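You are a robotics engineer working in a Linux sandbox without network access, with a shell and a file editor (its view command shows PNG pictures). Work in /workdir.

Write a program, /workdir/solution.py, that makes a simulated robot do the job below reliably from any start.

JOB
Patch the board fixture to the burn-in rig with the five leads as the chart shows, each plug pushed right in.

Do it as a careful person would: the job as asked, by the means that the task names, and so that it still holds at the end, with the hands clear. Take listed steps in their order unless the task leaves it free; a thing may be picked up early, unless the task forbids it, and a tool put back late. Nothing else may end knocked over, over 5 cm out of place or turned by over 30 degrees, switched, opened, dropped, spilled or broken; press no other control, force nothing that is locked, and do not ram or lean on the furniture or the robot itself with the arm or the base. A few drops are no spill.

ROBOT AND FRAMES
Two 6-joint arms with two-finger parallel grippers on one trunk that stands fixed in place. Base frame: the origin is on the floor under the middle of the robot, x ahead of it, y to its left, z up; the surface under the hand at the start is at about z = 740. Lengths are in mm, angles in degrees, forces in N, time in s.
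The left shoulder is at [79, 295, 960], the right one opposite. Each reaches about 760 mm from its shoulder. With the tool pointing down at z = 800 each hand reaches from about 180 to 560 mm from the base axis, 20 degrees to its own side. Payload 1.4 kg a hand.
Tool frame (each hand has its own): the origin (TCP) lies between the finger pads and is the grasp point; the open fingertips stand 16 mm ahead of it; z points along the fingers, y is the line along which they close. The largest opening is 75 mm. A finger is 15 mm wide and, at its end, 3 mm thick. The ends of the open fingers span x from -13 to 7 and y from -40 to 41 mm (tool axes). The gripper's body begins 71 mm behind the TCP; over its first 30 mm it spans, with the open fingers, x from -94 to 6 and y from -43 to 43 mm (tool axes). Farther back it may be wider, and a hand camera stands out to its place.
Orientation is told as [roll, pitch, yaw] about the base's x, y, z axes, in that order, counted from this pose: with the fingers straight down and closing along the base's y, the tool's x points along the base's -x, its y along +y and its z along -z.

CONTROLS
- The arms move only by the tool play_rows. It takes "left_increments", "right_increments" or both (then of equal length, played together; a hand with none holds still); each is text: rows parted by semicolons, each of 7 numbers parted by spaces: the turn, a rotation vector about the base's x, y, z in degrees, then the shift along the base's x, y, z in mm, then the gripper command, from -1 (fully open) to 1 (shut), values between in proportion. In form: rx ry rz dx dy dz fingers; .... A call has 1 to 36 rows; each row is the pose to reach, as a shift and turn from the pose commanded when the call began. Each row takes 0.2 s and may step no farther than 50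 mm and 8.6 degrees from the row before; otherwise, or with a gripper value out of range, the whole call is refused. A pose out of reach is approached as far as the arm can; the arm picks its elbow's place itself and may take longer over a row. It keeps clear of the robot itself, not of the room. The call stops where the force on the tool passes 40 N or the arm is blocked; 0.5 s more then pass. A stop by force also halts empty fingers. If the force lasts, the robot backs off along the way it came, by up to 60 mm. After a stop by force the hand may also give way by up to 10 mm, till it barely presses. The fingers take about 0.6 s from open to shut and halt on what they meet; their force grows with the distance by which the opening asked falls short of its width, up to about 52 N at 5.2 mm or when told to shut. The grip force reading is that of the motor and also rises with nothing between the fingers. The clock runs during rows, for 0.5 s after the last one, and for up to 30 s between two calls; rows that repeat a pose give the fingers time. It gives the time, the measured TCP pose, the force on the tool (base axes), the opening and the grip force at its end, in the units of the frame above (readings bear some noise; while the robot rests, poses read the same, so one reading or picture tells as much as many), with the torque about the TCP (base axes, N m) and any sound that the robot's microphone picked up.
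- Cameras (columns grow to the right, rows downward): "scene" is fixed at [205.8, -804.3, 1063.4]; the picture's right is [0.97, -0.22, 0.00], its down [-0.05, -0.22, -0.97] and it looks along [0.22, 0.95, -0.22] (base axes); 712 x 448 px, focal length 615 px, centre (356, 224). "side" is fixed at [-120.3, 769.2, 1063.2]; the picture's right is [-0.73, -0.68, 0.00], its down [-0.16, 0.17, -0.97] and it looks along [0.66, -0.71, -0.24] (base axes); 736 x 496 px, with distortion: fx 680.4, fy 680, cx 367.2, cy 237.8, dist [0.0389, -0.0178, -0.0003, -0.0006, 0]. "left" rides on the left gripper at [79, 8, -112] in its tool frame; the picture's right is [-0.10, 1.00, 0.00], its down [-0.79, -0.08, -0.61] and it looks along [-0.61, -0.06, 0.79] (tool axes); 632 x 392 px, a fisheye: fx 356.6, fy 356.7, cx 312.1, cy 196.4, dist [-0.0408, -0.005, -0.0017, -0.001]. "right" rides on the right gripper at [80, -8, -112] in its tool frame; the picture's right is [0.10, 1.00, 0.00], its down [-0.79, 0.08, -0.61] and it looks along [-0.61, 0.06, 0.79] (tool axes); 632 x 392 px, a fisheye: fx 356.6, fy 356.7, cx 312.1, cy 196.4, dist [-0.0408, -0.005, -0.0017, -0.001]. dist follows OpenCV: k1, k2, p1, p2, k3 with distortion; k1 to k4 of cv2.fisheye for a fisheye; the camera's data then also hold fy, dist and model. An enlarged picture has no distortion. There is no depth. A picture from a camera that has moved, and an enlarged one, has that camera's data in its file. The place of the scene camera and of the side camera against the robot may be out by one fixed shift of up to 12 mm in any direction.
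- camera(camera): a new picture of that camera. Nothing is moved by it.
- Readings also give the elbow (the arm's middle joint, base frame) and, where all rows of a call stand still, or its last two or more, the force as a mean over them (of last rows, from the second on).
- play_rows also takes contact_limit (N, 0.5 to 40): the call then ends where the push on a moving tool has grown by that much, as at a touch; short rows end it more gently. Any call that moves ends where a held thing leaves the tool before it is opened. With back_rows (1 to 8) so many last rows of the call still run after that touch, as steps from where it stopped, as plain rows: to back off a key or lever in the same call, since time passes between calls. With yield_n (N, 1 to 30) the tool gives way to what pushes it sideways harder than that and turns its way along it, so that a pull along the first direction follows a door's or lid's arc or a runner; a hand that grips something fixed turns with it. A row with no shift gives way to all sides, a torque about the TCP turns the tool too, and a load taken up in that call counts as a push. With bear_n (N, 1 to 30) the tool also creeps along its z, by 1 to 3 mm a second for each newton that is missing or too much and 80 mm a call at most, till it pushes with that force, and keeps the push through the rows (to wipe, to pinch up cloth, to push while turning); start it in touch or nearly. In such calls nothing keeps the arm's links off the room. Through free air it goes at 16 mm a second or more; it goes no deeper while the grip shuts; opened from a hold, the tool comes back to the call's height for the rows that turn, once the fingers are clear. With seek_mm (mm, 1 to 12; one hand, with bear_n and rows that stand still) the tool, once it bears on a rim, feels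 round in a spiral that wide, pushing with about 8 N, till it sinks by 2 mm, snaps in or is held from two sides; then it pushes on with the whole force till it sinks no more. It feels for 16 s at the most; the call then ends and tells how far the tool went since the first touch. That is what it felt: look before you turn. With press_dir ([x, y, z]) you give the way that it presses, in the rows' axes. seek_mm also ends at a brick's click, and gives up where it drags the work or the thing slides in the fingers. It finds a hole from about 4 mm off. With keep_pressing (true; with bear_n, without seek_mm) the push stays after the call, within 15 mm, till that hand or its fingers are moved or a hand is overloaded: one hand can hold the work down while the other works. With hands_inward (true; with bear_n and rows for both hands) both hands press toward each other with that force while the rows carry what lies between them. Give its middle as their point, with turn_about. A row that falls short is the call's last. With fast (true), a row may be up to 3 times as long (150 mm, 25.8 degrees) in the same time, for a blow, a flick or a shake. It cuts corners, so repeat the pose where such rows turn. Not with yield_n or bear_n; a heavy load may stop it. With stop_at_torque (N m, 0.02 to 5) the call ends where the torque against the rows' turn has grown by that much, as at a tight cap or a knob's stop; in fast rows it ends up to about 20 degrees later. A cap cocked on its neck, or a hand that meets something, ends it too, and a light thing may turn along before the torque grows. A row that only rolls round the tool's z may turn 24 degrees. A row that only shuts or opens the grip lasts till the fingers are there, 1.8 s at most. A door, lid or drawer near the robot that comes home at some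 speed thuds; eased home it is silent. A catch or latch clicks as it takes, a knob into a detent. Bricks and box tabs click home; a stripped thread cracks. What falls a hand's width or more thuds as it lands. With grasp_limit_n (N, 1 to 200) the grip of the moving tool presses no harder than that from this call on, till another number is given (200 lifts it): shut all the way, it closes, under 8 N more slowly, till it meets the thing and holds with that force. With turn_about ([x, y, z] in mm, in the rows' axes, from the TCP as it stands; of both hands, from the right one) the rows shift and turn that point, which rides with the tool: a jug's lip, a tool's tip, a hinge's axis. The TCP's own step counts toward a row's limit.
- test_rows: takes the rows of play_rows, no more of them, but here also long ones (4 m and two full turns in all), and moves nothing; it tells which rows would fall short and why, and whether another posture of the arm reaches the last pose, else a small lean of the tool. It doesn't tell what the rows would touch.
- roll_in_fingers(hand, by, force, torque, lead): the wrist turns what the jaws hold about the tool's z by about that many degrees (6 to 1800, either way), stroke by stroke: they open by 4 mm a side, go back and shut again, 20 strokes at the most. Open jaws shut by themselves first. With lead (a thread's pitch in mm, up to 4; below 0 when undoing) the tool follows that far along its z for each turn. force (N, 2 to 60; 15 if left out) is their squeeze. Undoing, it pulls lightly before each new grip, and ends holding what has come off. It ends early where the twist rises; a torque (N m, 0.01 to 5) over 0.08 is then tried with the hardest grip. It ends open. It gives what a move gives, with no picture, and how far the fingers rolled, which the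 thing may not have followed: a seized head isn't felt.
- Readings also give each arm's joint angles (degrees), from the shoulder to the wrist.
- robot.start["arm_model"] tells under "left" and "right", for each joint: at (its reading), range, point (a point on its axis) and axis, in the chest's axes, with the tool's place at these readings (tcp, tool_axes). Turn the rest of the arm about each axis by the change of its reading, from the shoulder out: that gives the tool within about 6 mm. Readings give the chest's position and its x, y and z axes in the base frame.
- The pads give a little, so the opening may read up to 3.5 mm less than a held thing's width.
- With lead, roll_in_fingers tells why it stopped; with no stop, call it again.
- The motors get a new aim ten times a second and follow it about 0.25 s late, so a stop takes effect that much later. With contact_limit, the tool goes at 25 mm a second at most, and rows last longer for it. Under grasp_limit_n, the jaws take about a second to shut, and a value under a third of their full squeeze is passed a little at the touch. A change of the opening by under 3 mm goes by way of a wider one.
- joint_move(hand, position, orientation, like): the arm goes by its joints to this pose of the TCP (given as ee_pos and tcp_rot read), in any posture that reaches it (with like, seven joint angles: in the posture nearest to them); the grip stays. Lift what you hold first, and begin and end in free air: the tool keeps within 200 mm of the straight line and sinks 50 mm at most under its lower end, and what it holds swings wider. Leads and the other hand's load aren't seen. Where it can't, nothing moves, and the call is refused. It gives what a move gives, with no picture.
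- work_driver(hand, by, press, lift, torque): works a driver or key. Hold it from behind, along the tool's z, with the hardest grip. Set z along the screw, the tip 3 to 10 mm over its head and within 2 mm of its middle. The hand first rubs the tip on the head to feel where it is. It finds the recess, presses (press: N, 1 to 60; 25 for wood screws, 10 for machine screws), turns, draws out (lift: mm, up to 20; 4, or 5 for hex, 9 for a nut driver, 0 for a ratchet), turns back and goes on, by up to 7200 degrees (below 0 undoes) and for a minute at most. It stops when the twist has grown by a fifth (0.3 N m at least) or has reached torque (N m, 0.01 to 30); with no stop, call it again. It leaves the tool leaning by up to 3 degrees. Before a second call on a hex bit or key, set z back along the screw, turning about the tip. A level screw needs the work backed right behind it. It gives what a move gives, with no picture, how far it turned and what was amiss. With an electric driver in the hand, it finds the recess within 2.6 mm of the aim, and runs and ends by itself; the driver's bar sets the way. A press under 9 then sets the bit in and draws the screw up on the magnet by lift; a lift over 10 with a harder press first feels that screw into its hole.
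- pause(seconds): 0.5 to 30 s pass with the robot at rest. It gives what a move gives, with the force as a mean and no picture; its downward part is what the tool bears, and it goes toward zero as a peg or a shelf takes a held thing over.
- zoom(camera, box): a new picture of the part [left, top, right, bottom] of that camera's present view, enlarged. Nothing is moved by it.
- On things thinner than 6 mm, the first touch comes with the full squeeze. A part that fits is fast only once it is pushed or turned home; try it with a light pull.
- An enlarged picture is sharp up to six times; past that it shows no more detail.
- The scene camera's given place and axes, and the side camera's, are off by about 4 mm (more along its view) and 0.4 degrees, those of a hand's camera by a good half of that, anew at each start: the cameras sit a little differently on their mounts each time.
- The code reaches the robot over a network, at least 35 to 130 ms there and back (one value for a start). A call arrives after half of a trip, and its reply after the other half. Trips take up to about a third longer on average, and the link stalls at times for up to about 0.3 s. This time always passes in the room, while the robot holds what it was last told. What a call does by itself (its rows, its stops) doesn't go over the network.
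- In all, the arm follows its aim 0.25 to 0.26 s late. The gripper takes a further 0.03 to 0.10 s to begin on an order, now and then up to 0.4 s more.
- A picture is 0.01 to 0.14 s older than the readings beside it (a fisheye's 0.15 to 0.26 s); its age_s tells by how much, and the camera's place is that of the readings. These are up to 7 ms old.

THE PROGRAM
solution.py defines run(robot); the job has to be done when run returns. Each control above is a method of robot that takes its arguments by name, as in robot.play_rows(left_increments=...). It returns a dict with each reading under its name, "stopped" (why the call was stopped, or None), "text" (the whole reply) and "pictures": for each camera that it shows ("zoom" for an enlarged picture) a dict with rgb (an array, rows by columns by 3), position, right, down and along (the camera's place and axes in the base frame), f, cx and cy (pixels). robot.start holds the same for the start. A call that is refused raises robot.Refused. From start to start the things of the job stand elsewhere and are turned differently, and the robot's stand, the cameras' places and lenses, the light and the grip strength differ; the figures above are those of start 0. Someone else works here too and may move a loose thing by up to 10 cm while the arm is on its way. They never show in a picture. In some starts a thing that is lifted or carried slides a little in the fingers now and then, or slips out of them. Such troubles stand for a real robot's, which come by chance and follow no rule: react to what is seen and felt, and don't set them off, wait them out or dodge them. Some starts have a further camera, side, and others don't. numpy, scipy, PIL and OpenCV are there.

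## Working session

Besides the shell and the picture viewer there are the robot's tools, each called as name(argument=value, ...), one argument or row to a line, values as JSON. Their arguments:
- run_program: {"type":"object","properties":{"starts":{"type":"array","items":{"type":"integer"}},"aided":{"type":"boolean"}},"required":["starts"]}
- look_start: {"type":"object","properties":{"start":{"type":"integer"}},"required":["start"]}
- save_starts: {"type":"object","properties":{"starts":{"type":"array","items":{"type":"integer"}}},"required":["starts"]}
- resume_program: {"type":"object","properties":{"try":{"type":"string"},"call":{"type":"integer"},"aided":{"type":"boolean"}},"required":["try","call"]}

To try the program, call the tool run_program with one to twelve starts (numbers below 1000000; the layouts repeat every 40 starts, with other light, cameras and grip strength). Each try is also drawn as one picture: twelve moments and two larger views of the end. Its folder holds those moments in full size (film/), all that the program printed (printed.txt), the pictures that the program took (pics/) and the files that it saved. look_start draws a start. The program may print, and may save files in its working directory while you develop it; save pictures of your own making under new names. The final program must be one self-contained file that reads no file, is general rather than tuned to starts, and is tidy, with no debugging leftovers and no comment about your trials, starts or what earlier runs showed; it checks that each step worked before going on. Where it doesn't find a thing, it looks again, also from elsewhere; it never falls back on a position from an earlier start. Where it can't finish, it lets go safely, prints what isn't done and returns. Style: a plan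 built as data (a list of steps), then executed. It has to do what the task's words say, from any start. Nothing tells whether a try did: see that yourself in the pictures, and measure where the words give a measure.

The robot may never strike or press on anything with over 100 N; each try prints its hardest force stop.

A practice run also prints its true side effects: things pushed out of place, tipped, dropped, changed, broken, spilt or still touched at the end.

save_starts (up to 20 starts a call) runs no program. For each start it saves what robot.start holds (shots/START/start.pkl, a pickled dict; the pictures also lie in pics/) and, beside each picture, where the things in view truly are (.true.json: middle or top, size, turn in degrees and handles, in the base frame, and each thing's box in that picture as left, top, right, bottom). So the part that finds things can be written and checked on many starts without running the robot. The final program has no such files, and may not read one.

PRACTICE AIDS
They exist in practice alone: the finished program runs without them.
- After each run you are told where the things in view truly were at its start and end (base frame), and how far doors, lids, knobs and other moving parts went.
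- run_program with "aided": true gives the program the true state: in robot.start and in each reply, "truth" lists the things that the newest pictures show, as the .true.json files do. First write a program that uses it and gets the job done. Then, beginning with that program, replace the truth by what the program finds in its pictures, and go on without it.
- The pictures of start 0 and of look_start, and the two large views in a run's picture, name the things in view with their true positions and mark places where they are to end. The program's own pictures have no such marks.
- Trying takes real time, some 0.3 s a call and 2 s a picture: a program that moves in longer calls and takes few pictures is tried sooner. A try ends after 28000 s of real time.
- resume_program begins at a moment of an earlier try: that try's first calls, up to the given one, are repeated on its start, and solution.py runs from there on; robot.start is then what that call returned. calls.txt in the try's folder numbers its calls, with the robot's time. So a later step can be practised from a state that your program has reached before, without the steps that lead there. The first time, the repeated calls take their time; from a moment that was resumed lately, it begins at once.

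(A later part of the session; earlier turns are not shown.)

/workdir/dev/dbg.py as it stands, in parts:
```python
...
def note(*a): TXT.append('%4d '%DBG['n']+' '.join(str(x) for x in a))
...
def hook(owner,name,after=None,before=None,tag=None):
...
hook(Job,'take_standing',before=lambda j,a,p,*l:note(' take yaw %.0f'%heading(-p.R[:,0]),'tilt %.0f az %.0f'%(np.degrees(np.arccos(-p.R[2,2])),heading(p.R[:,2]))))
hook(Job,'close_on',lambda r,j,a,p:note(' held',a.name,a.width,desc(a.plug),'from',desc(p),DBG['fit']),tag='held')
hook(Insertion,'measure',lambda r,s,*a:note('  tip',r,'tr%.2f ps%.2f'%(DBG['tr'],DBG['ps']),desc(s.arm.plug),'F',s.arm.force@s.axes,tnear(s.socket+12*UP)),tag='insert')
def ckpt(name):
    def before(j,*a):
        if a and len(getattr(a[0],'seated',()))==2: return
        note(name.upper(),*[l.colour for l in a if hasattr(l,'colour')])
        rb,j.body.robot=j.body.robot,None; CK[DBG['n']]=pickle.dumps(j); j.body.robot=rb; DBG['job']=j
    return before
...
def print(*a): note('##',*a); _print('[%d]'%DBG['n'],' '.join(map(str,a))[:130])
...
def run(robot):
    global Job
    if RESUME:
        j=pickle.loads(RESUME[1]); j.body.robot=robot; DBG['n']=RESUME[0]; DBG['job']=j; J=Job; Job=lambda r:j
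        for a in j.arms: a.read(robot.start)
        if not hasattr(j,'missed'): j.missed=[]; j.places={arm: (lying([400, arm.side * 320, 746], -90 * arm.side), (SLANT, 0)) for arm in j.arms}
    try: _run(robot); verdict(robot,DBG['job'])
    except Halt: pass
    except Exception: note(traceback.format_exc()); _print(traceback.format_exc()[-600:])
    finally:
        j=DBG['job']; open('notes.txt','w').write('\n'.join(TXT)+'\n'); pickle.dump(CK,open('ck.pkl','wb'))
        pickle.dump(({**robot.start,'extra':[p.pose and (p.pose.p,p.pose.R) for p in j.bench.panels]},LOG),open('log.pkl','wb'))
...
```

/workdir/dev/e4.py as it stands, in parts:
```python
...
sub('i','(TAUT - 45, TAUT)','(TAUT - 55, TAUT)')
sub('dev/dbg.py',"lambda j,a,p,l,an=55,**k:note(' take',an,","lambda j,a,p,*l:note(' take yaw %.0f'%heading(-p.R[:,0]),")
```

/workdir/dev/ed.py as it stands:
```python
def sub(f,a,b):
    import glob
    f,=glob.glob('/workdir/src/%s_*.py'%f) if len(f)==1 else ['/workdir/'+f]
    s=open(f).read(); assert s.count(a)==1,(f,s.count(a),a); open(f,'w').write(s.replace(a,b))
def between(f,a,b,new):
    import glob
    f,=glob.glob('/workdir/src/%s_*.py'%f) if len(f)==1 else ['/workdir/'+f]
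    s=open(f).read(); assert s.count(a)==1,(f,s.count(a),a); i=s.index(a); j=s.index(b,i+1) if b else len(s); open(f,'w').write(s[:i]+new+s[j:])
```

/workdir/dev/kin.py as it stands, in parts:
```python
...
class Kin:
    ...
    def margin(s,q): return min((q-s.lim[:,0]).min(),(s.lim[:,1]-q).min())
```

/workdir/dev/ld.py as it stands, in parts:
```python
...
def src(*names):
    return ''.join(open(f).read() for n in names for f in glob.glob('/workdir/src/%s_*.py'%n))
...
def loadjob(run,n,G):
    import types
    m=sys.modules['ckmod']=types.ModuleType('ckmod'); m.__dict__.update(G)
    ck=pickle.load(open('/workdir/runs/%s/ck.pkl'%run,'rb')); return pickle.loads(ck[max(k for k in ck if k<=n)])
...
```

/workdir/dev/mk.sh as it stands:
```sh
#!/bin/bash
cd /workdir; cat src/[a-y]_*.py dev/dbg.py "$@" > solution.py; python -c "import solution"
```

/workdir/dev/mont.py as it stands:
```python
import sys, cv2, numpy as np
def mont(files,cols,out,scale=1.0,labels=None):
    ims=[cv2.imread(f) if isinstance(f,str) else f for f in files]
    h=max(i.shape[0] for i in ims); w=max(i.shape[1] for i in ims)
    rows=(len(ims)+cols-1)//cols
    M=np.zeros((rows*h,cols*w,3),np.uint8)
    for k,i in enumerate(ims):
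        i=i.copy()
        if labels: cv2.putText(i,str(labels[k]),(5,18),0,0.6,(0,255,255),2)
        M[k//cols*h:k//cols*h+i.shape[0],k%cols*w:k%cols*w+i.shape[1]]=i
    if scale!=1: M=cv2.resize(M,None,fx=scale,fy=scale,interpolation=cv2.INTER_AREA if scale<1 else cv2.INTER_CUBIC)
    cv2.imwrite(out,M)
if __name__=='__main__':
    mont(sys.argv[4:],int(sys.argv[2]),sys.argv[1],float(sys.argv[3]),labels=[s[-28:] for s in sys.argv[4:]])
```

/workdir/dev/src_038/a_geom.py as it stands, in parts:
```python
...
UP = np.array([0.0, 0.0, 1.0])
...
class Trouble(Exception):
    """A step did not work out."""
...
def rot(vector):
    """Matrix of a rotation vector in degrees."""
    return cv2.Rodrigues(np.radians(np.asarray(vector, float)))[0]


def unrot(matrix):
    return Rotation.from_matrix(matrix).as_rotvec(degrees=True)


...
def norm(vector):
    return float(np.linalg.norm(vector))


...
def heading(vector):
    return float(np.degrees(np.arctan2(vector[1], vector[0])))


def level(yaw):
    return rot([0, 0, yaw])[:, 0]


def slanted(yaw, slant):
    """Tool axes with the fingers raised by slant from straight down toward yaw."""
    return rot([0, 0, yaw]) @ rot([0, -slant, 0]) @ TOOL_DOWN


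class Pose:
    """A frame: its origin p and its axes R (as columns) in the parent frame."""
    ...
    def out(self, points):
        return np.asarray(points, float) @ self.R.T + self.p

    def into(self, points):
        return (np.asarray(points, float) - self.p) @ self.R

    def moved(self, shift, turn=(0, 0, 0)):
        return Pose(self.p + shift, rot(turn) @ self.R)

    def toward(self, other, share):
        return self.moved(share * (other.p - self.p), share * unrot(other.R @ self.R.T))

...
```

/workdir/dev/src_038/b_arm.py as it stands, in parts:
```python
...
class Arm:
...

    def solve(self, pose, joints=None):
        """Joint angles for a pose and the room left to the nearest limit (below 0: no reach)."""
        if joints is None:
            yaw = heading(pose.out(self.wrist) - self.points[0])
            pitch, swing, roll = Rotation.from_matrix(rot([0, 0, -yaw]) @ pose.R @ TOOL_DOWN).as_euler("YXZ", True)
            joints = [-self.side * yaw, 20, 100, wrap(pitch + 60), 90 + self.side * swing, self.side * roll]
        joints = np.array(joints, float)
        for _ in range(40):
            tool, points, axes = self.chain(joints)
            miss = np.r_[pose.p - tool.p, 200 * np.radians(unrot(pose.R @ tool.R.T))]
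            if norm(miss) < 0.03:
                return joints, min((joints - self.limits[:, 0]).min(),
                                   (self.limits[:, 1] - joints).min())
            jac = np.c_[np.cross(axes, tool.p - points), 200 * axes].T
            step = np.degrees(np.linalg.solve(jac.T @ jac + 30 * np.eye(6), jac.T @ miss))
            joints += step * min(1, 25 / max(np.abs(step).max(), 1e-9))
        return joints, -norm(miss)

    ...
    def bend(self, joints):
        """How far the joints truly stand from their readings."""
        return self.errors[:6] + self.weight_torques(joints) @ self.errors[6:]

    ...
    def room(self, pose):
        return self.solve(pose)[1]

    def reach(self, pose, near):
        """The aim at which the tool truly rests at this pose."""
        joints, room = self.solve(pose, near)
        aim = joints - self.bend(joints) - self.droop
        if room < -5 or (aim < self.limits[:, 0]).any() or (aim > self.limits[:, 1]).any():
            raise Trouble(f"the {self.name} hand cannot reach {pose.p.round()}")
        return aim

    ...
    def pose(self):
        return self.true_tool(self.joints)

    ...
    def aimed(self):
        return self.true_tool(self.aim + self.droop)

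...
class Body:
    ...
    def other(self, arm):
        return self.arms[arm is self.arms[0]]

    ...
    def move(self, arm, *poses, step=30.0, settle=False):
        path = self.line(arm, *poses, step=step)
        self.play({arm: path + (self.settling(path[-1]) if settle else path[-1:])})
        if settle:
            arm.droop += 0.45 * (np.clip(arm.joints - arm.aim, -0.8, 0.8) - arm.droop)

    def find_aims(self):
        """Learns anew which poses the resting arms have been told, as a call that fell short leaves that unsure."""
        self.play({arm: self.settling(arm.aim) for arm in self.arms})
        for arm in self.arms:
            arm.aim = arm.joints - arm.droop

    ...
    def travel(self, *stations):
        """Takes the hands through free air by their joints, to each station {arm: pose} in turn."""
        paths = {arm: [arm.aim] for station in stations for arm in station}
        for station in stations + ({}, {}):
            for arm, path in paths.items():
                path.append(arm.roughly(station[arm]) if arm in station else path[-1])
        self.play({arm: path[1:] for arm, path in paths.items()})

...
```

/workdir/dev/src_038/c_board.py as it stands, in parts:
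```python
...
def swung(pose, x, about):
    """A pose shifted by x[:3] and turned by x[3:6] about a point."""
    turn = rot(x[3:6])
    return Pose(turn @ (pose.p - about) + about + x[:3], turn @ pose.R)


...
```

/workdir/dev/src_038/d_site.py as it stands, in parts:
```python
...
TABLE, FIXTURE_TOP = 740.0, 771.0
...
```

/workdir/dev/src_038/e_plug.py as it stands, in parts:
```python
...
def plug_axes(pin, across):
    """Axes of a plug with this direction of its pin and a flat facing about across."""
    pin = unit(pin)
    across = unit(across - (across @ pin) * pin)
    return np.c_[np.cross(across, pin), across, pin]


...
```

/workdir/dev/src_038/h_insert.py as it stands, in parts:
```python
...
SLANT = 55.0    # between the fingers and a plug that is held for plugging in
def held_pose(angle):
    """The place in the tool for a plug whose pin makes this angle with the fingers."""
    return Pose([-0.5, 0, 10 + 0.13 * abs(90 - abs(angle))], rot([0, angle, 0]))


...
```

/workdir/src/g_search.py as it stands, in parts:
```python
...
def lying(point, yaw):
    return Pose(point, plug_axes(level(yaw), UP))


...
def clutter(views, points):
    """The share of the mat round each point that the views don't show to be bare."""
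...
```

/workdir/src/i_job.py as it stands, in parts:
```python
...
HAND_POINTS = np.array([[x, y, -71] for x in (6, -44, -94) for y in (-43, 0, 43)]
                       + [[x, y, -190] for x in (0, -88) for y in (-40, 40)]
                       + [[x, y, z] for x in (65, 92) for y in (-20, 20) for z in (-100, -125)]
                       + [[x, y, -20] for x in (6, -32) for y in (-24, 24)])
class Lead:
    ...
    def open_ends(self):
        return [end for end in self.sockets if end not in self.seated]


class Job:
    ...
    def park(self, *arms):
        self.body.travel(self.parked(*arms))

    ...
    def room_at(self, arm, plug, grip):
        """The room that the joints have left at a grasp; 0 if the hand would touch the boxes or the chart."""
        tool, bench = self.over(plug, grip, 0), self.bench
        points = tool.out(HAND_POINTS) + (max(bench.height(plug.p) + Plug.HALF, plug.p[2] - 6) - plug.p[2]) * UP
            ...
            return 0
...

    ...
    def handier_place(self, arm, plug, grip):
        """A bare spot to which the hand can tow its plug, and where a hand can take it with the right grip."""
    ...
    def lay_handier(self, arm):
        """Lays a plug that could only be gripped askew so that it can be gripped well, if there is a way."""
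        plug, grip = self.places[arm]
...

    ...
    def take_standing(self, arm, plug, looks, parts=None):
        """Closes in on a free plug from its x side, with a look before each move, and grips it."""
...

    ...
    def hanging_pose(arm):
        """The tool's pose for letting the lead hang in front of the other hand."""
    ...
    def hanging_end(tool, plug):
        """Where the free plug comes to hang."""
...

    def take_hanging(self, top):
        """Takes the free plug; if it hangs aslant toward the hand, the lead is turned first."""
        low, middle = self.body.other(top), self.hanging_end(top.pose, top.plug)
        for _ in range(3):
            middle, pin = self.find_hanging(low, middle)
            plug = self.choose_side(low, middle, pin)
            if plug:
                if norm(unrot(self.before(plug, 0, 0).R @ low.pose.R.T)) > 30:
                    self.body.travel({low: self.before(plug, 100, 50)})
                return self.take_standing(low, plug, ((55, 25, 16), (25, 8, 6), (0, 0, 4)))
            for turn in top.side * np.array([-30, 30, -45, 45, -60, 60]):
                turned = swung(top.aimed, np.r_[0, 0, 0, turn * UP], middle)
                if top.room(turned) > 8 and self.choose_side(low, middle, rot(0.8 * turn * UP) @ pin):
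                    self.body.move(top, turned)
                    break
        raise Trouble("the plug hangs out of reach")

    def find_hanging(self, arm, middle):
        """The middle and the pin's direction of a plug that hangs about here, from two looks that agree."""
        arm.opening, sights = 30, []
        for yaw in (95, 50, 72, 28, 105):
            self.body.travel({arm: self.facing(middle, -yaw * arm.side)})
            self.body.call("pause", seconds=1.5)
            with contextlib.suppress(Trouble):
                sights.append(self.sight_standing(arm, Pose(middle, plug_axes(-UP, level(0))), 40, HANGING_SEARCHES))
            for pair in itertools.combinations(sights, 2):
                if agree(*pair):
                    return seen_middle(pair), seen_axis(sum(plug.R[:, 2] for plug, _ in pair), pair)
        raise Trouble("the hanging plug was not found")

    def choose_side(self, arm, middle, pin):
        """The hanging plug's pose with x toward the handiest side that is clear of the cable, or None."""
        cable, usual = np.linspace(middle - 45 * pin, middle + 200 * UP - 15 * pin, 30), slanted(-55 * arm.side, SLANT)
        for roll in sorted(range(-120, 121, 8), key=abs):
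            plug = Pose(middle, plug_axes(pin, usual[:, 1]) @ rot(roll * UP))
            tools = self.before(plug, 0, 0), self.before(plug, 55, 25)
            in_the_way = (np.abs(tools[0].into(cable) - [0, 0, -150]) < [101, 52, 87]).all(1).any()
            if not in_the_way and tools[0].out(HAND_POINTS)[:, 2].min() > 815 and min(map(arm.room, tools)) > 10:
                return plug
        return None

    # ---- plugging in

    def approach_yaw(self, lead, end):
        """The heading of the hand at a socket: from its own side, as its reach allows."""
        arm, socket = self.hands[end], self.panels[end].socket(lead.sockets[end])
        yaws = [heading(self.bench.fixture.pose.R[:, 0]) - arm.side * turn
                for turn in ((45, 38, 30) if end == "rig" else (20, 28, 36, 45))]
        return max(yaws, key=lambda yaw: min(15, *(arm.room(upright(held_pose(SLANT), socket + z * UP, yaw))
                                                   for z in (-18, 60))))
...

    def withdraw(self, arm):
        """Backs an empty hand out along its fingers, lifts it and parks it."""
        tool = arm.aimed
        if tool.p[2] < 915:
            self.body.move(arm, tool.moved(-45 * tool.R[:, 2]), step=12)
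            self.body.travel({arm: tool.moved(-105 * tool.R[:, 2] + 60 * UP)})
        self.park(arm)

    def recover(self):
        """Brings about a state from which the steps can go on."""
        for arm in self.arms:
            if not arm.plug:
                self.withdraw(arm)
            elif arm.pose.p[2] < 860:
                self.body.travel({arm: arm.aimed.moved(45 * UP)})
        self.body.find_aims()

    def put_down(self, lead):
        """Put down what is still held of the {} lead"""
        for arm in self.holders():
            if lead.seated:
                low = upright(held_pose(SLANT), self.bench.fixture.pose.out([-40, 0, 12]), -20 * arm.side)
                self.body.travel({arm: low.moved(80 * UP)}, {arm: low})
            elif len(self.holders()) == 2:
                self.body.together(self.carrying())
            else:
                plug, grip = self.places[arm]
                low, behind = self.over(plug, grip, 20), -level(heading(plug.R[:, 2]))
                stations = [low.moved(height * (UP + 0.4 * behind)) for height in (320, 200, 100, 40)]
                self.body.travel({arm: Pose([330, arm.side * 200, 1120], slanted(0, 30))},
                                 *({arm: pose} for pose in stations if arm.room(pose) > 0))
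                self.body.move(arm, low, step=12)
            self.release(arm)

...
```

```bash
cd /workdir/dev; python - <<'E'
from ed import *
between('i','''# Ways to tow''','TAUT = ','''# Where a plug may be laid anew: x, y and its heading.
SPOTS = list(itertools.product(range(260, 461, 40), range(-400, 401, 50), range(45, 316, 15)))
''')
between('i','''    def handier_place(''','''    def lay_handier(''','''    def handier_place(self, arm, plug, grip):
        """A bare spot to which the hand can tow its plug pin first, and where a hand can take it with the right grip."""
        bench, height = self.bench, plug.p[2] + TABLE - self.bench.height(plug.p)
        places = [lying([x, y, height], yaw) for x, y, yaw in SPOTS]
        costs = 25 * clutter(self.views, np.array([place.p for place in places]))
        costs += [norm(unrot(place.R @ plug.R.T)) / 40 + norm(place.out(-50 * UP) - plug.p) / 80 for place in places]
        for place in (places[k] for k in np.argsort(costs) if costs[k] < 11):
            way = [plug.toward(place, share).out(np.outer([-30, 30], UP)) for share in (0.7, 0.85, 1)]
            sprung = [Pose(place.p, rot(turn * UP) @ place.R) for turn in (0, -18, 18)]
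            if (bench.height(np.vstack(way), 25).max() == TABLE
                    and any(all(self.room_at(taker, pose, (SLANT, 0)) > 8 for pose in sprung) for taker in self.arms)
                    and all(self.room_at(arm, plug.toward(place, share), grip) > 4 for share in (1, 0.7, 0.35))):
                return place
        return None

''')
E
python t_tow.py 036_start0 036_start3 036_start6 036_start10 036_start14 036_start26
```

```text
036_start0 59 right (-90.0, 0.0) [ 497.6 -118.5  741.7] 66 -> (array([ 420. , -100. ,  741.7]), 105, array([0.])) 0.7s
036_start0 293 left (90.0, 0.0) [488.5 334.5 739.4] -114 -> (array([300. , 250. , 739.4]), -120, array([0.])) 1.2s
036_start0 383 left (90.0, 0.0) [ 295.8 -129.7  747.7] 65 -> (array([ 260. , -100. ,  747.7]), 120, array([0.])) 0.7s
036_start3 81 right (90.0, -8.0) [ 562.5 -150.7  738.6] 120 -> (array([ 380. , -100. ,  738.6]), 120, array([0.])) 0.8s
036_start3 349 left (-90.0, 0.0) [454.7 252.  747.3] 49 -> (array([460. , 350. , 747.3]), 90, array([0.])) 0.7s
036_start6 131 left (-70.0, 0.0) [580.8 140.6 741.6] -57 -> (array([340. , 150. , 741.6]), -105, array([0.])) 0.5s
036_start6 383 left (75.0, 0.0) [344.  229.3 742.6] 168 -> (array([260. , 250. , 742.6]), 165, array([0.])) 0.4s
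036_start10 218 left (-90.0, 0.0) [497.8 301.7 746.3] 8 -> (array([460. , 400. , 746.3]), 90, array([0.02])) 0.5s
036_start10 346 left (75.0, 8.0) [571.6 240.6 737.9] -103 -> (array([460. , 200. , 737.9]), -90, array([0.])) 0.5s
036_start10 435 right (-90.0, 0.0) [ 423.8 -183.1  741.9] 56 -> (array([ 300. , -200. ,  741.9]), 90, array([0.])) 0.7s
036_start14 56 right (-70.0, -8.0) [ 632.  -217.6  741.9] 57 -> (array([ 340. , -200. ,  741.9]), 90, array([0.])) 0.8s
036_start14 284 left (90.0, 0.0) [552.2 268.  736.8] -109 -> (array([460. , 200. , 736.8]), -90, array([0.])) 0.6s
036_start26 63 left (90.0, -8.0) [401.  -72.  747.5] 66 -> (array([340. , -50. , 747.5]), 120, array([0.13])) 3.6s
036_start26 399 left (90.0, 0.0) [289.  -46.9 746.1] 69 -> (array([260. ,  50. , 746.1]), 45, array([0.16])) 9.2s
```

View /workdir/pics/m.png

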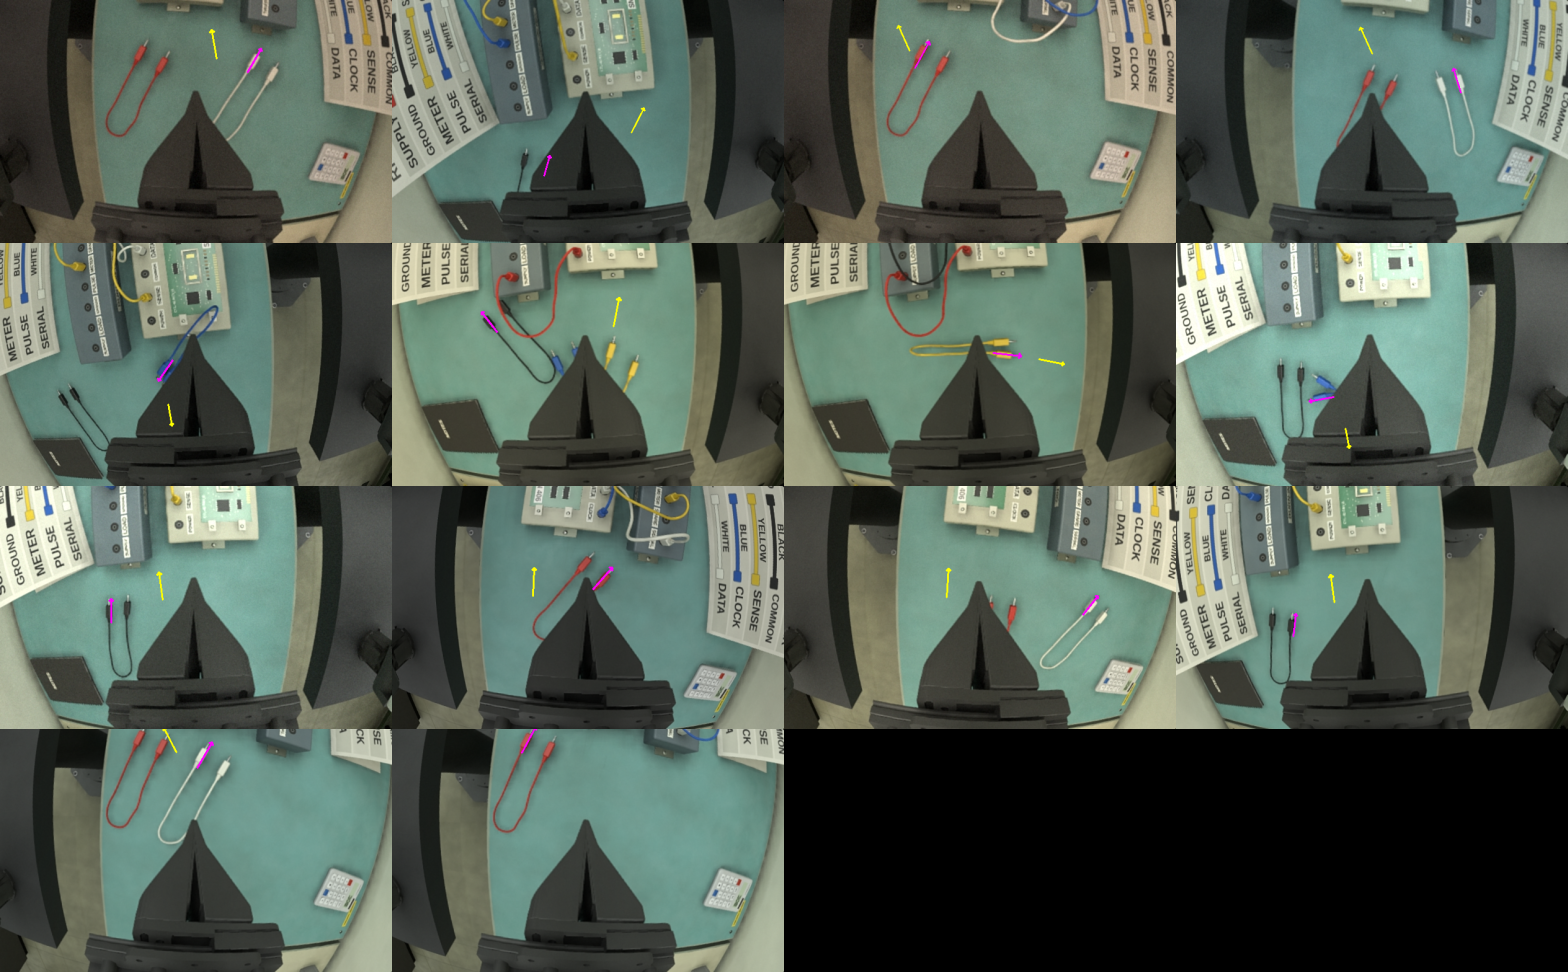

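```bash
cd /workdir/dev; python - <<'E'
from ed import *
between('i','''    def take_hanging(''','''    def find_hanging(''','''    def take_hanging(self, top):
        """Takes the free plug; if it hangs aslant toward the hand, the lead is turned first."""
        low, middle, turned = self.body.other(top), self.hanging_end(top.pose, top.plug), 0
        poses = {turn: swung(top.aimed, np.r_[0, 0, 0, turn * UP], middle) for turn in range(0, -61 * top.side, -20 * top.side)}
        turns = [turn for turn in poses if turn == 0 or top.room(poses[turn]) > 6]
        for last in (False, False, True):
            middle, pin = self.find_hanging(low, middle)
            best = max(turns, key=lambda turn: self.choose_side(low, middle, rot(0.8 * (turn - turned) * UP) @ pin)[0]
                       - abs(turn - turned) / 10)
            if last or best == turned:
                break
            self.body.move(top, poses[best])
            turned = best
        worth, plug = self.choose_side(low, middle, pin)
        if worth < 0:
            raise Trouble("the plug hangs out of reach")
        if norm(unrot(self.before(plug, 0, 0).R @ low.pose.R.T)) > 30:
            self.body.travel({low: self.before(plug, 100, 50)})
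        self.take_standing(low, plug, ((55, 25, 16), (25, 8, 6), (0, 0, 4)))

''')
between('i','''    def choose_side(''','''    # ---- plugging in''','''    def choose_side(self, arm, middle, pin):
        """How handy the best side of a hanging plug is (below 0: not at all), and the plug's pose with x toward it.

        The gripper's body has to keep off the cable, or it pushes the plug away.
        """
        cable, options = np.linspace(middle - 45 * pin, middle + 200 * UP - 15 * pin, 40), []
        for yaw in range(15, 104, 8):
            plug = Pose(middle, plug_axes(pin, level(90 - yaw * arm.side)))
            tools = self.before(plug, 0, 0), self.before(plug, 55, 25)
            outside = np.maximum(np.abs(tools[0].into(cable) - [-44, 0, -154]) - [50, 46, 83], 0)
            gap, lowest = np.linalg.norm(outside, axis=1).min(), tools[0].out(HAND_POINTS)[:, 2].min()
            worth = min(gap - 2, 12, lowest - 815, *(3 * (arm.room(tool) - 6) for tool in tools))
            options.append((worth - abs(yaw - 55) / 20, plug))
        return max(options, key=lambda option: option[0])

''')
between('i','''    def withdraw(''','''    def put_down(''','''    def withdraw(self, arm):
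        """Backs an empty hand out along its fingers and parks it, going under a raised hand and over the boxes."""
        tool = arm.aimed
        if tool.p[2] < 915:
            self.body.move(arm, tool.moved(-45 * tool.R[:, 2]), step=12)
        if self.body.other(arm).pose.p[2] > 1100 and arm.side * tool.p[1] < 200:
            self.body.travel({arm: Pose([300, arm.side * 230, 950], slanted(-60 * arm.side, SLANT))})
        elif tool.p[2] < 860:
            self.body.travel({arm: tool.moved(-105 * tool.R[:, 2] + 60 * UP)})
        self.park(arm)

    def recover(self):
        """Brings about a state from which the steps can go on."""
        for arm in self.arms:
            with contextlib.suppress(Trouble):
                if not arm.plug:
                    self.withdraw(arm)
                elif arm.pose.p[2] < 860:
                    self.body.travel({arm: arm.aimed.moved(45 * UP)})
        self.body.find_aims()

''')
sub('b','''        return self.solve(pose)[1]
''','''        """How many degrees the joints have left to their limits with the tool truly at this pose."""
        joints, room = self.solve(pose)
        return room if room < -5 else self.margin(joints - self.bend(joints))
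''')
sub('b','''                return joints, min((joints - self.limits[:, 0]).min(),
                                   (self.limits[:, 1] - joints).min())
''','''                return joints, self.margin(joints)
''')
sub('b','''    def solve(self''','''    def margin(self, joints):
        return min((joints - self.limits[:, 0]).min(), (self.limits[:, 1] - joints).min())

    def solve(self''')
sub('b','''        if room < -5 or (aim < self.limits[:, 0]).any() or (aim > self.limits[:, 1]).any():''','''        if room < -5 or self.margin(aim) < 0:''')
sub('dev/dbg.py',"""        if not hasattr(j,'missed'):""","""        j.leads=[l for l in j.leads if l.open_ends()]; j.views=getattr(j,'views',[])
        if not hasattr(j,'missed'):""")
sub('dev/dbg.py',"""hook(Job,'close_on'""","""hook(Job,'handier_place',lambda r,j,a,p,g:note(' tow',p.p,'%.0f'%heading(p.R[:,2]),'->',r and r.p,r and '%.0f'%heading(r.R[:,2])))
hook(Job,'close_on'""")
sub('dev/dbg.py',"""        if a and len(getattr(a[0],'seated',()))==2: return
""","""        if a and len(getattr(a[0],'seated',()))==2: return
        vs,j.views=j.views,[]
""")
sub('dev/dbg.py',"j.body.robot=rb; DBG['job']=j","j.body.robot=rb; DBG['job']=j; j.views=vs")
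E
cat > t_side.py <<'E'
from ld import *
G={}; exec(src(*'abcdefghij'),G); globals().update({k:v for k,v in G.items() if k[0]!='_'})
j=loadjob('036_start14',100,G)
for a in j.arms:
  top=j.body.other(a); top.plug=held_pose(55); h=j.hanging_pose(top); m=j.hanging_end(h,top.plug); print(a.name,m,[round(top.room(swung(h,np.r_[0,0,0,t*top.side*UP],m))) for t in range(-60,61,20)])
  for tilt in (0,10,20,30,40):
    r=[]
    for az in range(-180,180,30):
        pin=rot(az*UP)@rot([0,-tilt,0])@-UP; w,p=j.choose_side(a,m,pin); r.append('%3.0f/%4.0f'%(w,heading(j.before(p,0,0).R[:,2])))
    print(tilt,' '.join(r))
E
python t_side.py
```

```text
left [353.21 -58.54 891.49] [12, 28, 42, 21, -25, -44, -83]
0  12/ -55  12/ -55  12/ -55  12/ -55  12/ -55  12/ -55  12/ -55  12/ -55  12/ -55  12/ -55  12/ -55  12/ -55
10  10/ -94  12/ -62  12/ -61  12/ -59  12/ -56  12/ -52  12/ -50  12/ -48  11/ -32   8/  -8   0/ -10   7/-110
20  10/-101  12/ -76  12/ -66  12/ -62  12/ -56  12/ -50  12/ -45  12/ -42  11/ -17   3/  -1  -2/ -53   1/-117
30  10/-107  12/ -75  12/ -71  11/ -46   4/ -27  10/ -73  12/ -41  12/ -36  11/ -12   2/   6  -2/ -52  -2/ -70
40  11/-105  12/ -80  12/ -68  10/ -43 -26/ -88  10/ -82  11/ -50  12/ -32  11/ -13  10/  12  -2/ -48  -2/ -81
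right [353.21  58.54 891.49] [15, 30, 41, 20, -25, -44, -83]
0  12/  55  12/  55  12/  55  12/  55  12/  55  12/  55  12/  55  12/  55  12/  55  12/  55  12/  55  12/  55
10  10/  94   7/ 110   0/  10   8/   8  11/  32  12/  48  12/  50  12/  52  12/  56  12/  59  12/  61  12/  62
20  10/ 101   1/ 117  -2/  53   3/   1  11/  17  12/  42  12/  45  12/  50  12/  56  12/  62  12/  66  12/  76
30  10/ 107  -2/  70  -2/  52   2/  -6  11/  12  12/  36  12/  41  10/  73   4/  27  11/  46  12/  71  12/  75
40  11/ 105  -2/  81  -2/  48  10/ -12  11/  13  12/  32  11/  50  10/  82 -28/  88  10/  43  12/  68  12/  80
```

```bash
cd /workdir; dev/mk.sh
```

```text
(no output)
```

run_program(
  starts=[40,50,54,66,8,15],
  aided=true,
)

```text
start 40: the program ran to its end; ended at 1502 s after 623 calls; force stops 1, the hardest at 40 N; side effects: none; picture: runs/039_start40/film.png
truly, at the start (base frame, mm): red lead middle [262.0, -233.0, 743.0]; red plug middle [327.0, -152.0, 746.0], turned -66.0 degrees; red plug middle [288.0, -132.0, 746.0], turned -58.0 degrees; black lead middle [560.0, 399.0, 743.0]; black plug middle [537.0, 298.0, 746.0], turned -119.0 degrees; black plug middle [497.0, 317.0, 746.0], turned -109.0 degrees; yellow lead middle [214.0, 323.0, 743.0]; yellow plug middle [278.0, 241.0, 746.0], turned -52.0 degrees; yellow plug middle [238.0, 222.0, 746.0], turned -113.0 degrees; blue lead middle [416.0, 331.0, 743.0]; blue plug middle [410.0, 227.0, 746.0], turned -99.0 degrees; blue plug middle [367.0, 239.0, 746.0], turned -132.0 degrees; white lead middle [466.0, -233.0, 743.0]; white plug middle [530.0, -152.0, 746.0], turned -85.0 degrees; white plug middle [491.0, -132.0, 746.0], turned -81.0 degrees
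truly, at the end (base frame, mm): red lead middle [472.0, 138.0, 879.0]; red plug middle [505.0, 178.0, 808.0], turned -47.0 degrees; red plug middle [403.0, 150.0, 784.0], turned 21.0 degrees; black lead middle [455.0, 55.0, 880.0]; black plug middle [505.0, 106.0, 808.0], turned 133.0 degrees; black plug middle [403.0, 70.0, 784.0], turned -160.0 degrees; yellow lead middle [439.0, 39.0, 823.0]; yellow plug middle [505.0, 34.0, 808.0], turned 132.0 degrees; yellow plug middle [403.0, 110.0, 784.0], turned 109.0 degrees; blue lead middle [491.0, -11.0, 843.0]; blue plug middle [403.0, -10.0, 784.0], turned -160.0 degrees; blue plug middle [505.0, 70.0, 808.0], turned 133.0 degrees; white lead middle [481.0, 19.0, 831.0]; white plug middle [505.0, -38.0, 808.0], turned -46.0 degrees; white plug middle [403.0, 30.0, 784.0], turned 20.0 degrees
[151] Pick up the yellow lead: left hand out of reach, approached as far as the arm can
[163] Pick up the yellow lead: left hand out of reach, approached as far as the arm can
[177] Pick up the yellow lead: left hand out of reach, approached as far as the arm can
[189] Pick up the yellow lead: left hand out of reach, approached as far as the arm can
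[203] Pick up the yellow lead: left hand out of reach, approached as far as the arm can
[513] Pick up the red lead: stopped in row 15 (right hand): the force on the tool passed its limit at 40 N (the readings are from after 
[620] All leads are patched as the chart shows.
[620] VERDICT 10 seen; OK

start 50: the program ran to its end; ended at 1146 s after 477 calls; force stops 0; side effects: none; picture: runs/039_start50/film.png
truly, at the start (base frame, mm): red lead middle [353.0, -245.0, 743.0]; red plug middle [426.0, -171.0, 746.0], turned -72.0 degrees; red plug middle [389.0, -148.0, 746.0], turned -64.0 degrees; black lead middle [559.0, 352.0, 743.0]; black plug middle [560.0, 249.0, 746.0], turned -105.0 degrees; black plug middle [517.0, 258.0, 746.0], turned -96.0 degrees; yellow lead middle [373.0, 353.0, 744.0]; yellow plug middle [327.0, 259.0, 746.0], turned -43.0 degrees; yellow plug middle [294.0, 290.0, 746.0], turned -82.0 degrees; blue lead middle [406.0, 376.0, 743.0]; blue plug middle [473.0, 297.0, 746.0], turned -18.0 degrees; blue plug middle [434.0, 276.0, 746.0], turned -61.0 degrees; white lead middle [526.0, -325.0, 743.0]; white plug middle [527.0, -221.0, 746.0], turned -47.0 degrees; white plug middle [484.0, -230.0, 746.0], turned -43.0 degrees
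truly, at the end (base frame, mm): red lead middle [447.0, 160.0, 824.0]; red plug middle [403.0, 100.0, 784.0], turned 21.0 degrees; red plug middle [505.0, 128.0, 808.0], turned -78.0 degrees; black lead middle [481.0, -9.0, 854.0]; black plug middle [403.0, 20.0, 784.0], turned -159.0 degrees; black plug middle [505.0, 56.0, 808.0], turned 136.0 degrees; yellow lead middle [445.0, -26.0, 838.0]; yellow plug middle [403.0, 60.0, 784.0], turned -160.0 degrees; yellow plug middle [505.0, -16.0, 808.0], turned 134.0 degrees; blue lead middle [461.0, -64.0, 847.0]; blue plug middle [505.0, 20.0, 808.0], turned 135.0 degrees; blue plug middle [403.0, -60.0, 784.0], turned -159.0 degrees; white lead middle [478.0, -14.0, 847.0]; white plug middle [505.0, -88.0, 808.0], turned -46.0 degrees; white plug middle [403.0, -20.0, 784.0], turned 21.0 degrees
[226] Pick up the blue lead: the left hand lost its plug
[474] All leads are patched as the chart shows.
[474] VERDICT 10 seen; OK

start 54: the program ran to its end; ended at 1131 s after 457 calls; force stops 0; side effects: none; picture: runs/039_start54/film.png
truly, at the start (base frame, mm): red lead middle [434.0, -338.0, 743.0]; red plug middle [461.0, -238.0, 746.0], turned -42.0 degrees; red plug middle [417.0, -236.0, 746.0], turned -35.0 degrees; black lead middle [596.0, 359.0, 743.0]; black plug middle [586.0, 256.0, 746.0], turned -111.0 degrees; black plug middle [544.0, 269.0, 746.0], turned -102.0 degrees; yellow lead middle [374.0, 285.0, 743.0]; yellow plug middle [357.0, 183.0, 746.0], turned -87.0 degrees; yellow plug middle [316.0, 199.0, 746.0], turned -115.0 degrees; blue lead middle [463.0, 304.0, 743.0]; blue plug middle [494.0, 205.0, 746.0], turned -78.0 degrees; blue plug middle [450.0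, 201.0, 746.0], turned -112.0 degrees; white lead middle [594.0, -305.0, 743.0]; white plug middle [667.0, -231.0, 746.0], turned -91.0 degrees; white plug middle [630.0, -207.0, 746.0], turned -87.0 degrees
truly, at the end (base frame, mm): red lead middle [502.0, 149.0, 818.0]; red plug middle [453.0, 100.0, 784.0], turned 21.0 degrees; red plug middle [555.0, 128.0, 808.0], turned -42.0 degrees; black lead middle [512.0, -1.0, 879.0]; black plug middle [453.0, 20.0, 784.0], turned -160.0 degrees; black plug middle [555.0, 56.0, 808.0], turned 135.0 degrees; yellow lead middle [502.0, -25.0, 853.0]; yellow plug middle [453.0, 60.0, 784.0], turned -160.0 degrees; yellow plug middle [555.0, -16.0, 808.0], turned 133.0 degrees; blue lead middle [510.0, -16.0, 881.0]; blue plug middle [555.0, 20.0, 808.0], turned 135.0 degrees; blue plug middle [453.0, -60.0, 784.0], turned -160.0 degrees; white lead middle [518.0, -27.0, 875.0]; white plug middle [555.0, -88.0, 808.0], turned -46.0 degrees; white plug middle [453.0, -20.0, 784.0], turned 20.0 degrees
[454] All leads are patched as the chart shows.
[454] VERDICT 10 seen; OK

start 66: the program ran to its end; ended at 1307 s after 524 calls; force stops 0; side effects: none; picture: runs/039_start66/film.png
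truly, at the start (base frame, mm): red lead middle [292.0, -139.0, 743.0]; red plug middle [345.0, -50.0, 746.0], turned -58.0 degrees; red plug middle [303.0, -36.0, 746.0], turned -50.0 degrees; black lead middle [576.0, 422.0, 743.0]; black plug middle [615.0, 326.0, 746.0], turned -84.0 degrees; black plug middle [572.0, 318.0, 746.0], turned -74.0 degrees; yellow lead middle [410.0, 396.0, 743.0]; yellow plug middle [379.0, 298.0, 746.0], turned -68.0 degrees; yellow plug middle [340.0, 318.0, 746.0], turned 79.0 degrees; blue lead middle [486.0, 443.0, 744.0]; blue plug middle [470.0, 340.0, 746.0], turned -41.0 degrees; blue plug middle [428.0, 358.0, 746.0], turned -110.0 degrees; white lead middle [397.0, -161.0, 743.0]; white plug middle [456.0, -75.0, 746.0], turned -81.0 degrees; white plug middle [415.0, -59.0, 746.0], turned -77.0 degrees
truly, at the end (base frame, mm): red lead middle [522.0, 186.0, 878.0]; red plug middle [555.0, 228.0, 808.0], turned -43.0 degrees; red plug middle [453.0, 200.0, 784.0], turned 22.0 degrees; black lead middle [534.0, 92.0, 849.0]; black plug middle [453.0, 120.0, 784.0], turned -158.0 degrees; black plug middle [555.0, 156.0, 808.0], turned 135.0 degrees; yellow lead middle [502.0, 75.0, 833.0]; yellow plug middle [453.0, 160.0, 784.0], turned -158.0 degrees; yellow plug middle [555.0, 84.0, 808.0], turned 135.0 degrees; blue lead middle [542.0, 39.0, 844.0]; blue plug middle [453.0, 40.0, 784.0], turned -160.0 degrees; blue plug middle [555.0, 120.0, 808.0], turned 137.0 degrees; white lead middle [513.0, 67.0, 826.0]; white plug middle [453.0, 80.0, 784.0], turned 22.0 degrees; white plug middle [555.0, 12.0, 808.0], turned -14.0 degrees
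[521] All leads are patched as the chart shows.
[521] VERDICT 10 seen; OK

start 8: the program ran to its end; ended at 1360 s after 538 calls; force stops 0; side effects: none; picture: runs/039_start8/film.png
truly, at the start (base frame, mm): red lead middle [457.0, -336.0, 743.0]; red plug middle [473.0, -233.0, 746.0], turned -35.0 degrees; red plug middle [429.0, -236.0, 746.0], turned -28.0 degrees; black lead middle [667.0, 357.0, 743.0]; black plug middle [642.0, 254.0, 746.0], turned -156.0 degrees; black plug middle [606.0, 278.0, 746.0], turned -115.0 degrees; yellow lead middle [341.0, 340.0, 743.0]; yellow plug middle [397.0, 254.0, 746.0], turned -45.0 degrees; yellow plug middle [356.0, 238.0, 746.0], turned -73.0 degrees; blue lead middle [475.0, 340.0, 743.0]; blue plug middle [481.0, 237.0, 746.0], turned -92.0 degrees; blue plug middle [438.0, 244.0, 746.0], turned -126.0 degrees; white lead middle [546.0, -316.0, 743.0]; white plug middle [584.0, -220.0, 746.0], turned -68.0 degrees; white plug middle [540.0, -213.0, 746.0], turned -64.0 degrees
truly, at the end (base frame, mm): red lead middle [519.0, 92.0, 882.0]; red plug middle [555.0, 128.0, 808.0], turned -46.0 degrees; red plug middle [453.0, 100.0, 784.0], turned 21.0 degrees; black lead middle [538.0, -5.0, 851.0]; black plug middle [453.0, 20.0, 784.0], turned -160.0 degrees; black plug middle [555.0, 56.0, 808.0], turned 136.0 degrees; yellow lead middle [496.0, 2.0, 879.0]; yellow plug middle [555.0, -16.0, 808.0], turned 135.0 degrees; yellow plug middle [453.0, 60.0, 784.0], turned -132.0 degrees; blue lead middle [545.0, -54.0, 843.0]; blue plug middle [453.0, -60.0, 784.0], turned -160.0 degrees; blue plug middle [555.0, 20.0, 810.0], turned 136.0 degrees; white lead middle [521.0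, -14.0, 826.0]; white plug middle [453.0, -20.0, 784.0], turned 21.0 degrees; white plug middle [555.0, -88.0, 808.0], turned -46.0 degrees
[246] Plug the blue lead into the rig: the plug did not go in
[272] Plug the blue lead into the rig: the plug did not go in
[368] Pick up the black lead: the black plug is no longer there
[377] Pick up the black lead: the black plug is no longer there
[385] Pick up the black lead: the black plug is no longer there
[535] All leads are patched as the chart shows.
[535] VERDICT 10 seen; ['blu r3 [555.  20. 810.] t1']

start 15: the program ran to its end; ended at 1696 s after 664 calls; force stops 0; side effects: none; picture: runs/039_start15/film.png
truly, at the start (base frame, mm): red lead middle [376.0, -405.0, 743.0]; red plug middle [434.0, -320.0, 746.0], turned -61.0 degrees; red plug middle [393.0, -303.0, 746.0], turned -54.0 degrees; black lead middle [592.0, 217.0, 743.0]; black plug middle [587.0, 113.0, 746.0], turned -108.0 degrees; black plug middle [545.0, 125.0, 746.0], turned -99.0 degrees; yellow lead middle [326.0, 199.0, 743.0]; yellow plug middle [377.0, 109.0, 746.0], turned -48.0 degrees; yellow plug middle [335.0, 96.0, 746.0], turned -76.0 degrees; blue lead middle [478.0, 224.0, 743.0]; blue plug middle [480.0, 120.0, 746.0], turned -95.0 degrees; blue plug middle [436.0, 129.0, 746.0], turned -128.0 degrees; white lead middle [558.0, -426.0, 743.0]; white plug middle [542.0, -323.0, 746.0], turned -38.0 degrees; white plug middle [501.0, -339.0, 746.0], turned -34.0 degrees
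truly, at the end (base frame, mm): red lead middle [497.0, 47.0, 877.0]; red plug middle [555.0, 28.0, 808.0], turned 46.0 degrees; red plug middle [453.0, 0.0, 784.0], turned -20.0 degrees; black lead middle [505.0, -41.0, 883.0]; black plug middle [555.0, -44.0, 808.0], turned -134.0 degrees; black plug middle [453.0, -80.0, 784.0], turned 159.0 degrees; yellow lead middle [487.0, -103.0, 812.0]; yellow plug middle [453.0, -40.0, 784.0], turned 158.0 degrees; yellow plug middle [555.0, -116.0, 808.0], turned -170.0 degrees; blue lead middle [519.0, -140.0, 841.0]; blue plug middle [555.0, -80.0, 808.0], turned -133.0 degrees; blue plug middle [453.0, -160.0, 784.0], turned 159.0 degrees; white lead middle [543.0, -112.0, 840.0]; white plug middle [453.0, -120.0, 787.0], turned -32.0 degrees; white plug middle [555.0, -188.0, 808.0], turned 43.0 degrees
[525] Plug the white lead into the fixture: the plug did not go in
[548] Plug the white lead into the fixture: the plug did not go in
[594] Take the plugs of the white lead in both hands: the plug hangs out of reach
[661] All leads are patched as the chart shows.
[661] VERDICT 10 seen; ['whi f1 [ 453. -120.  787.] t2']
```

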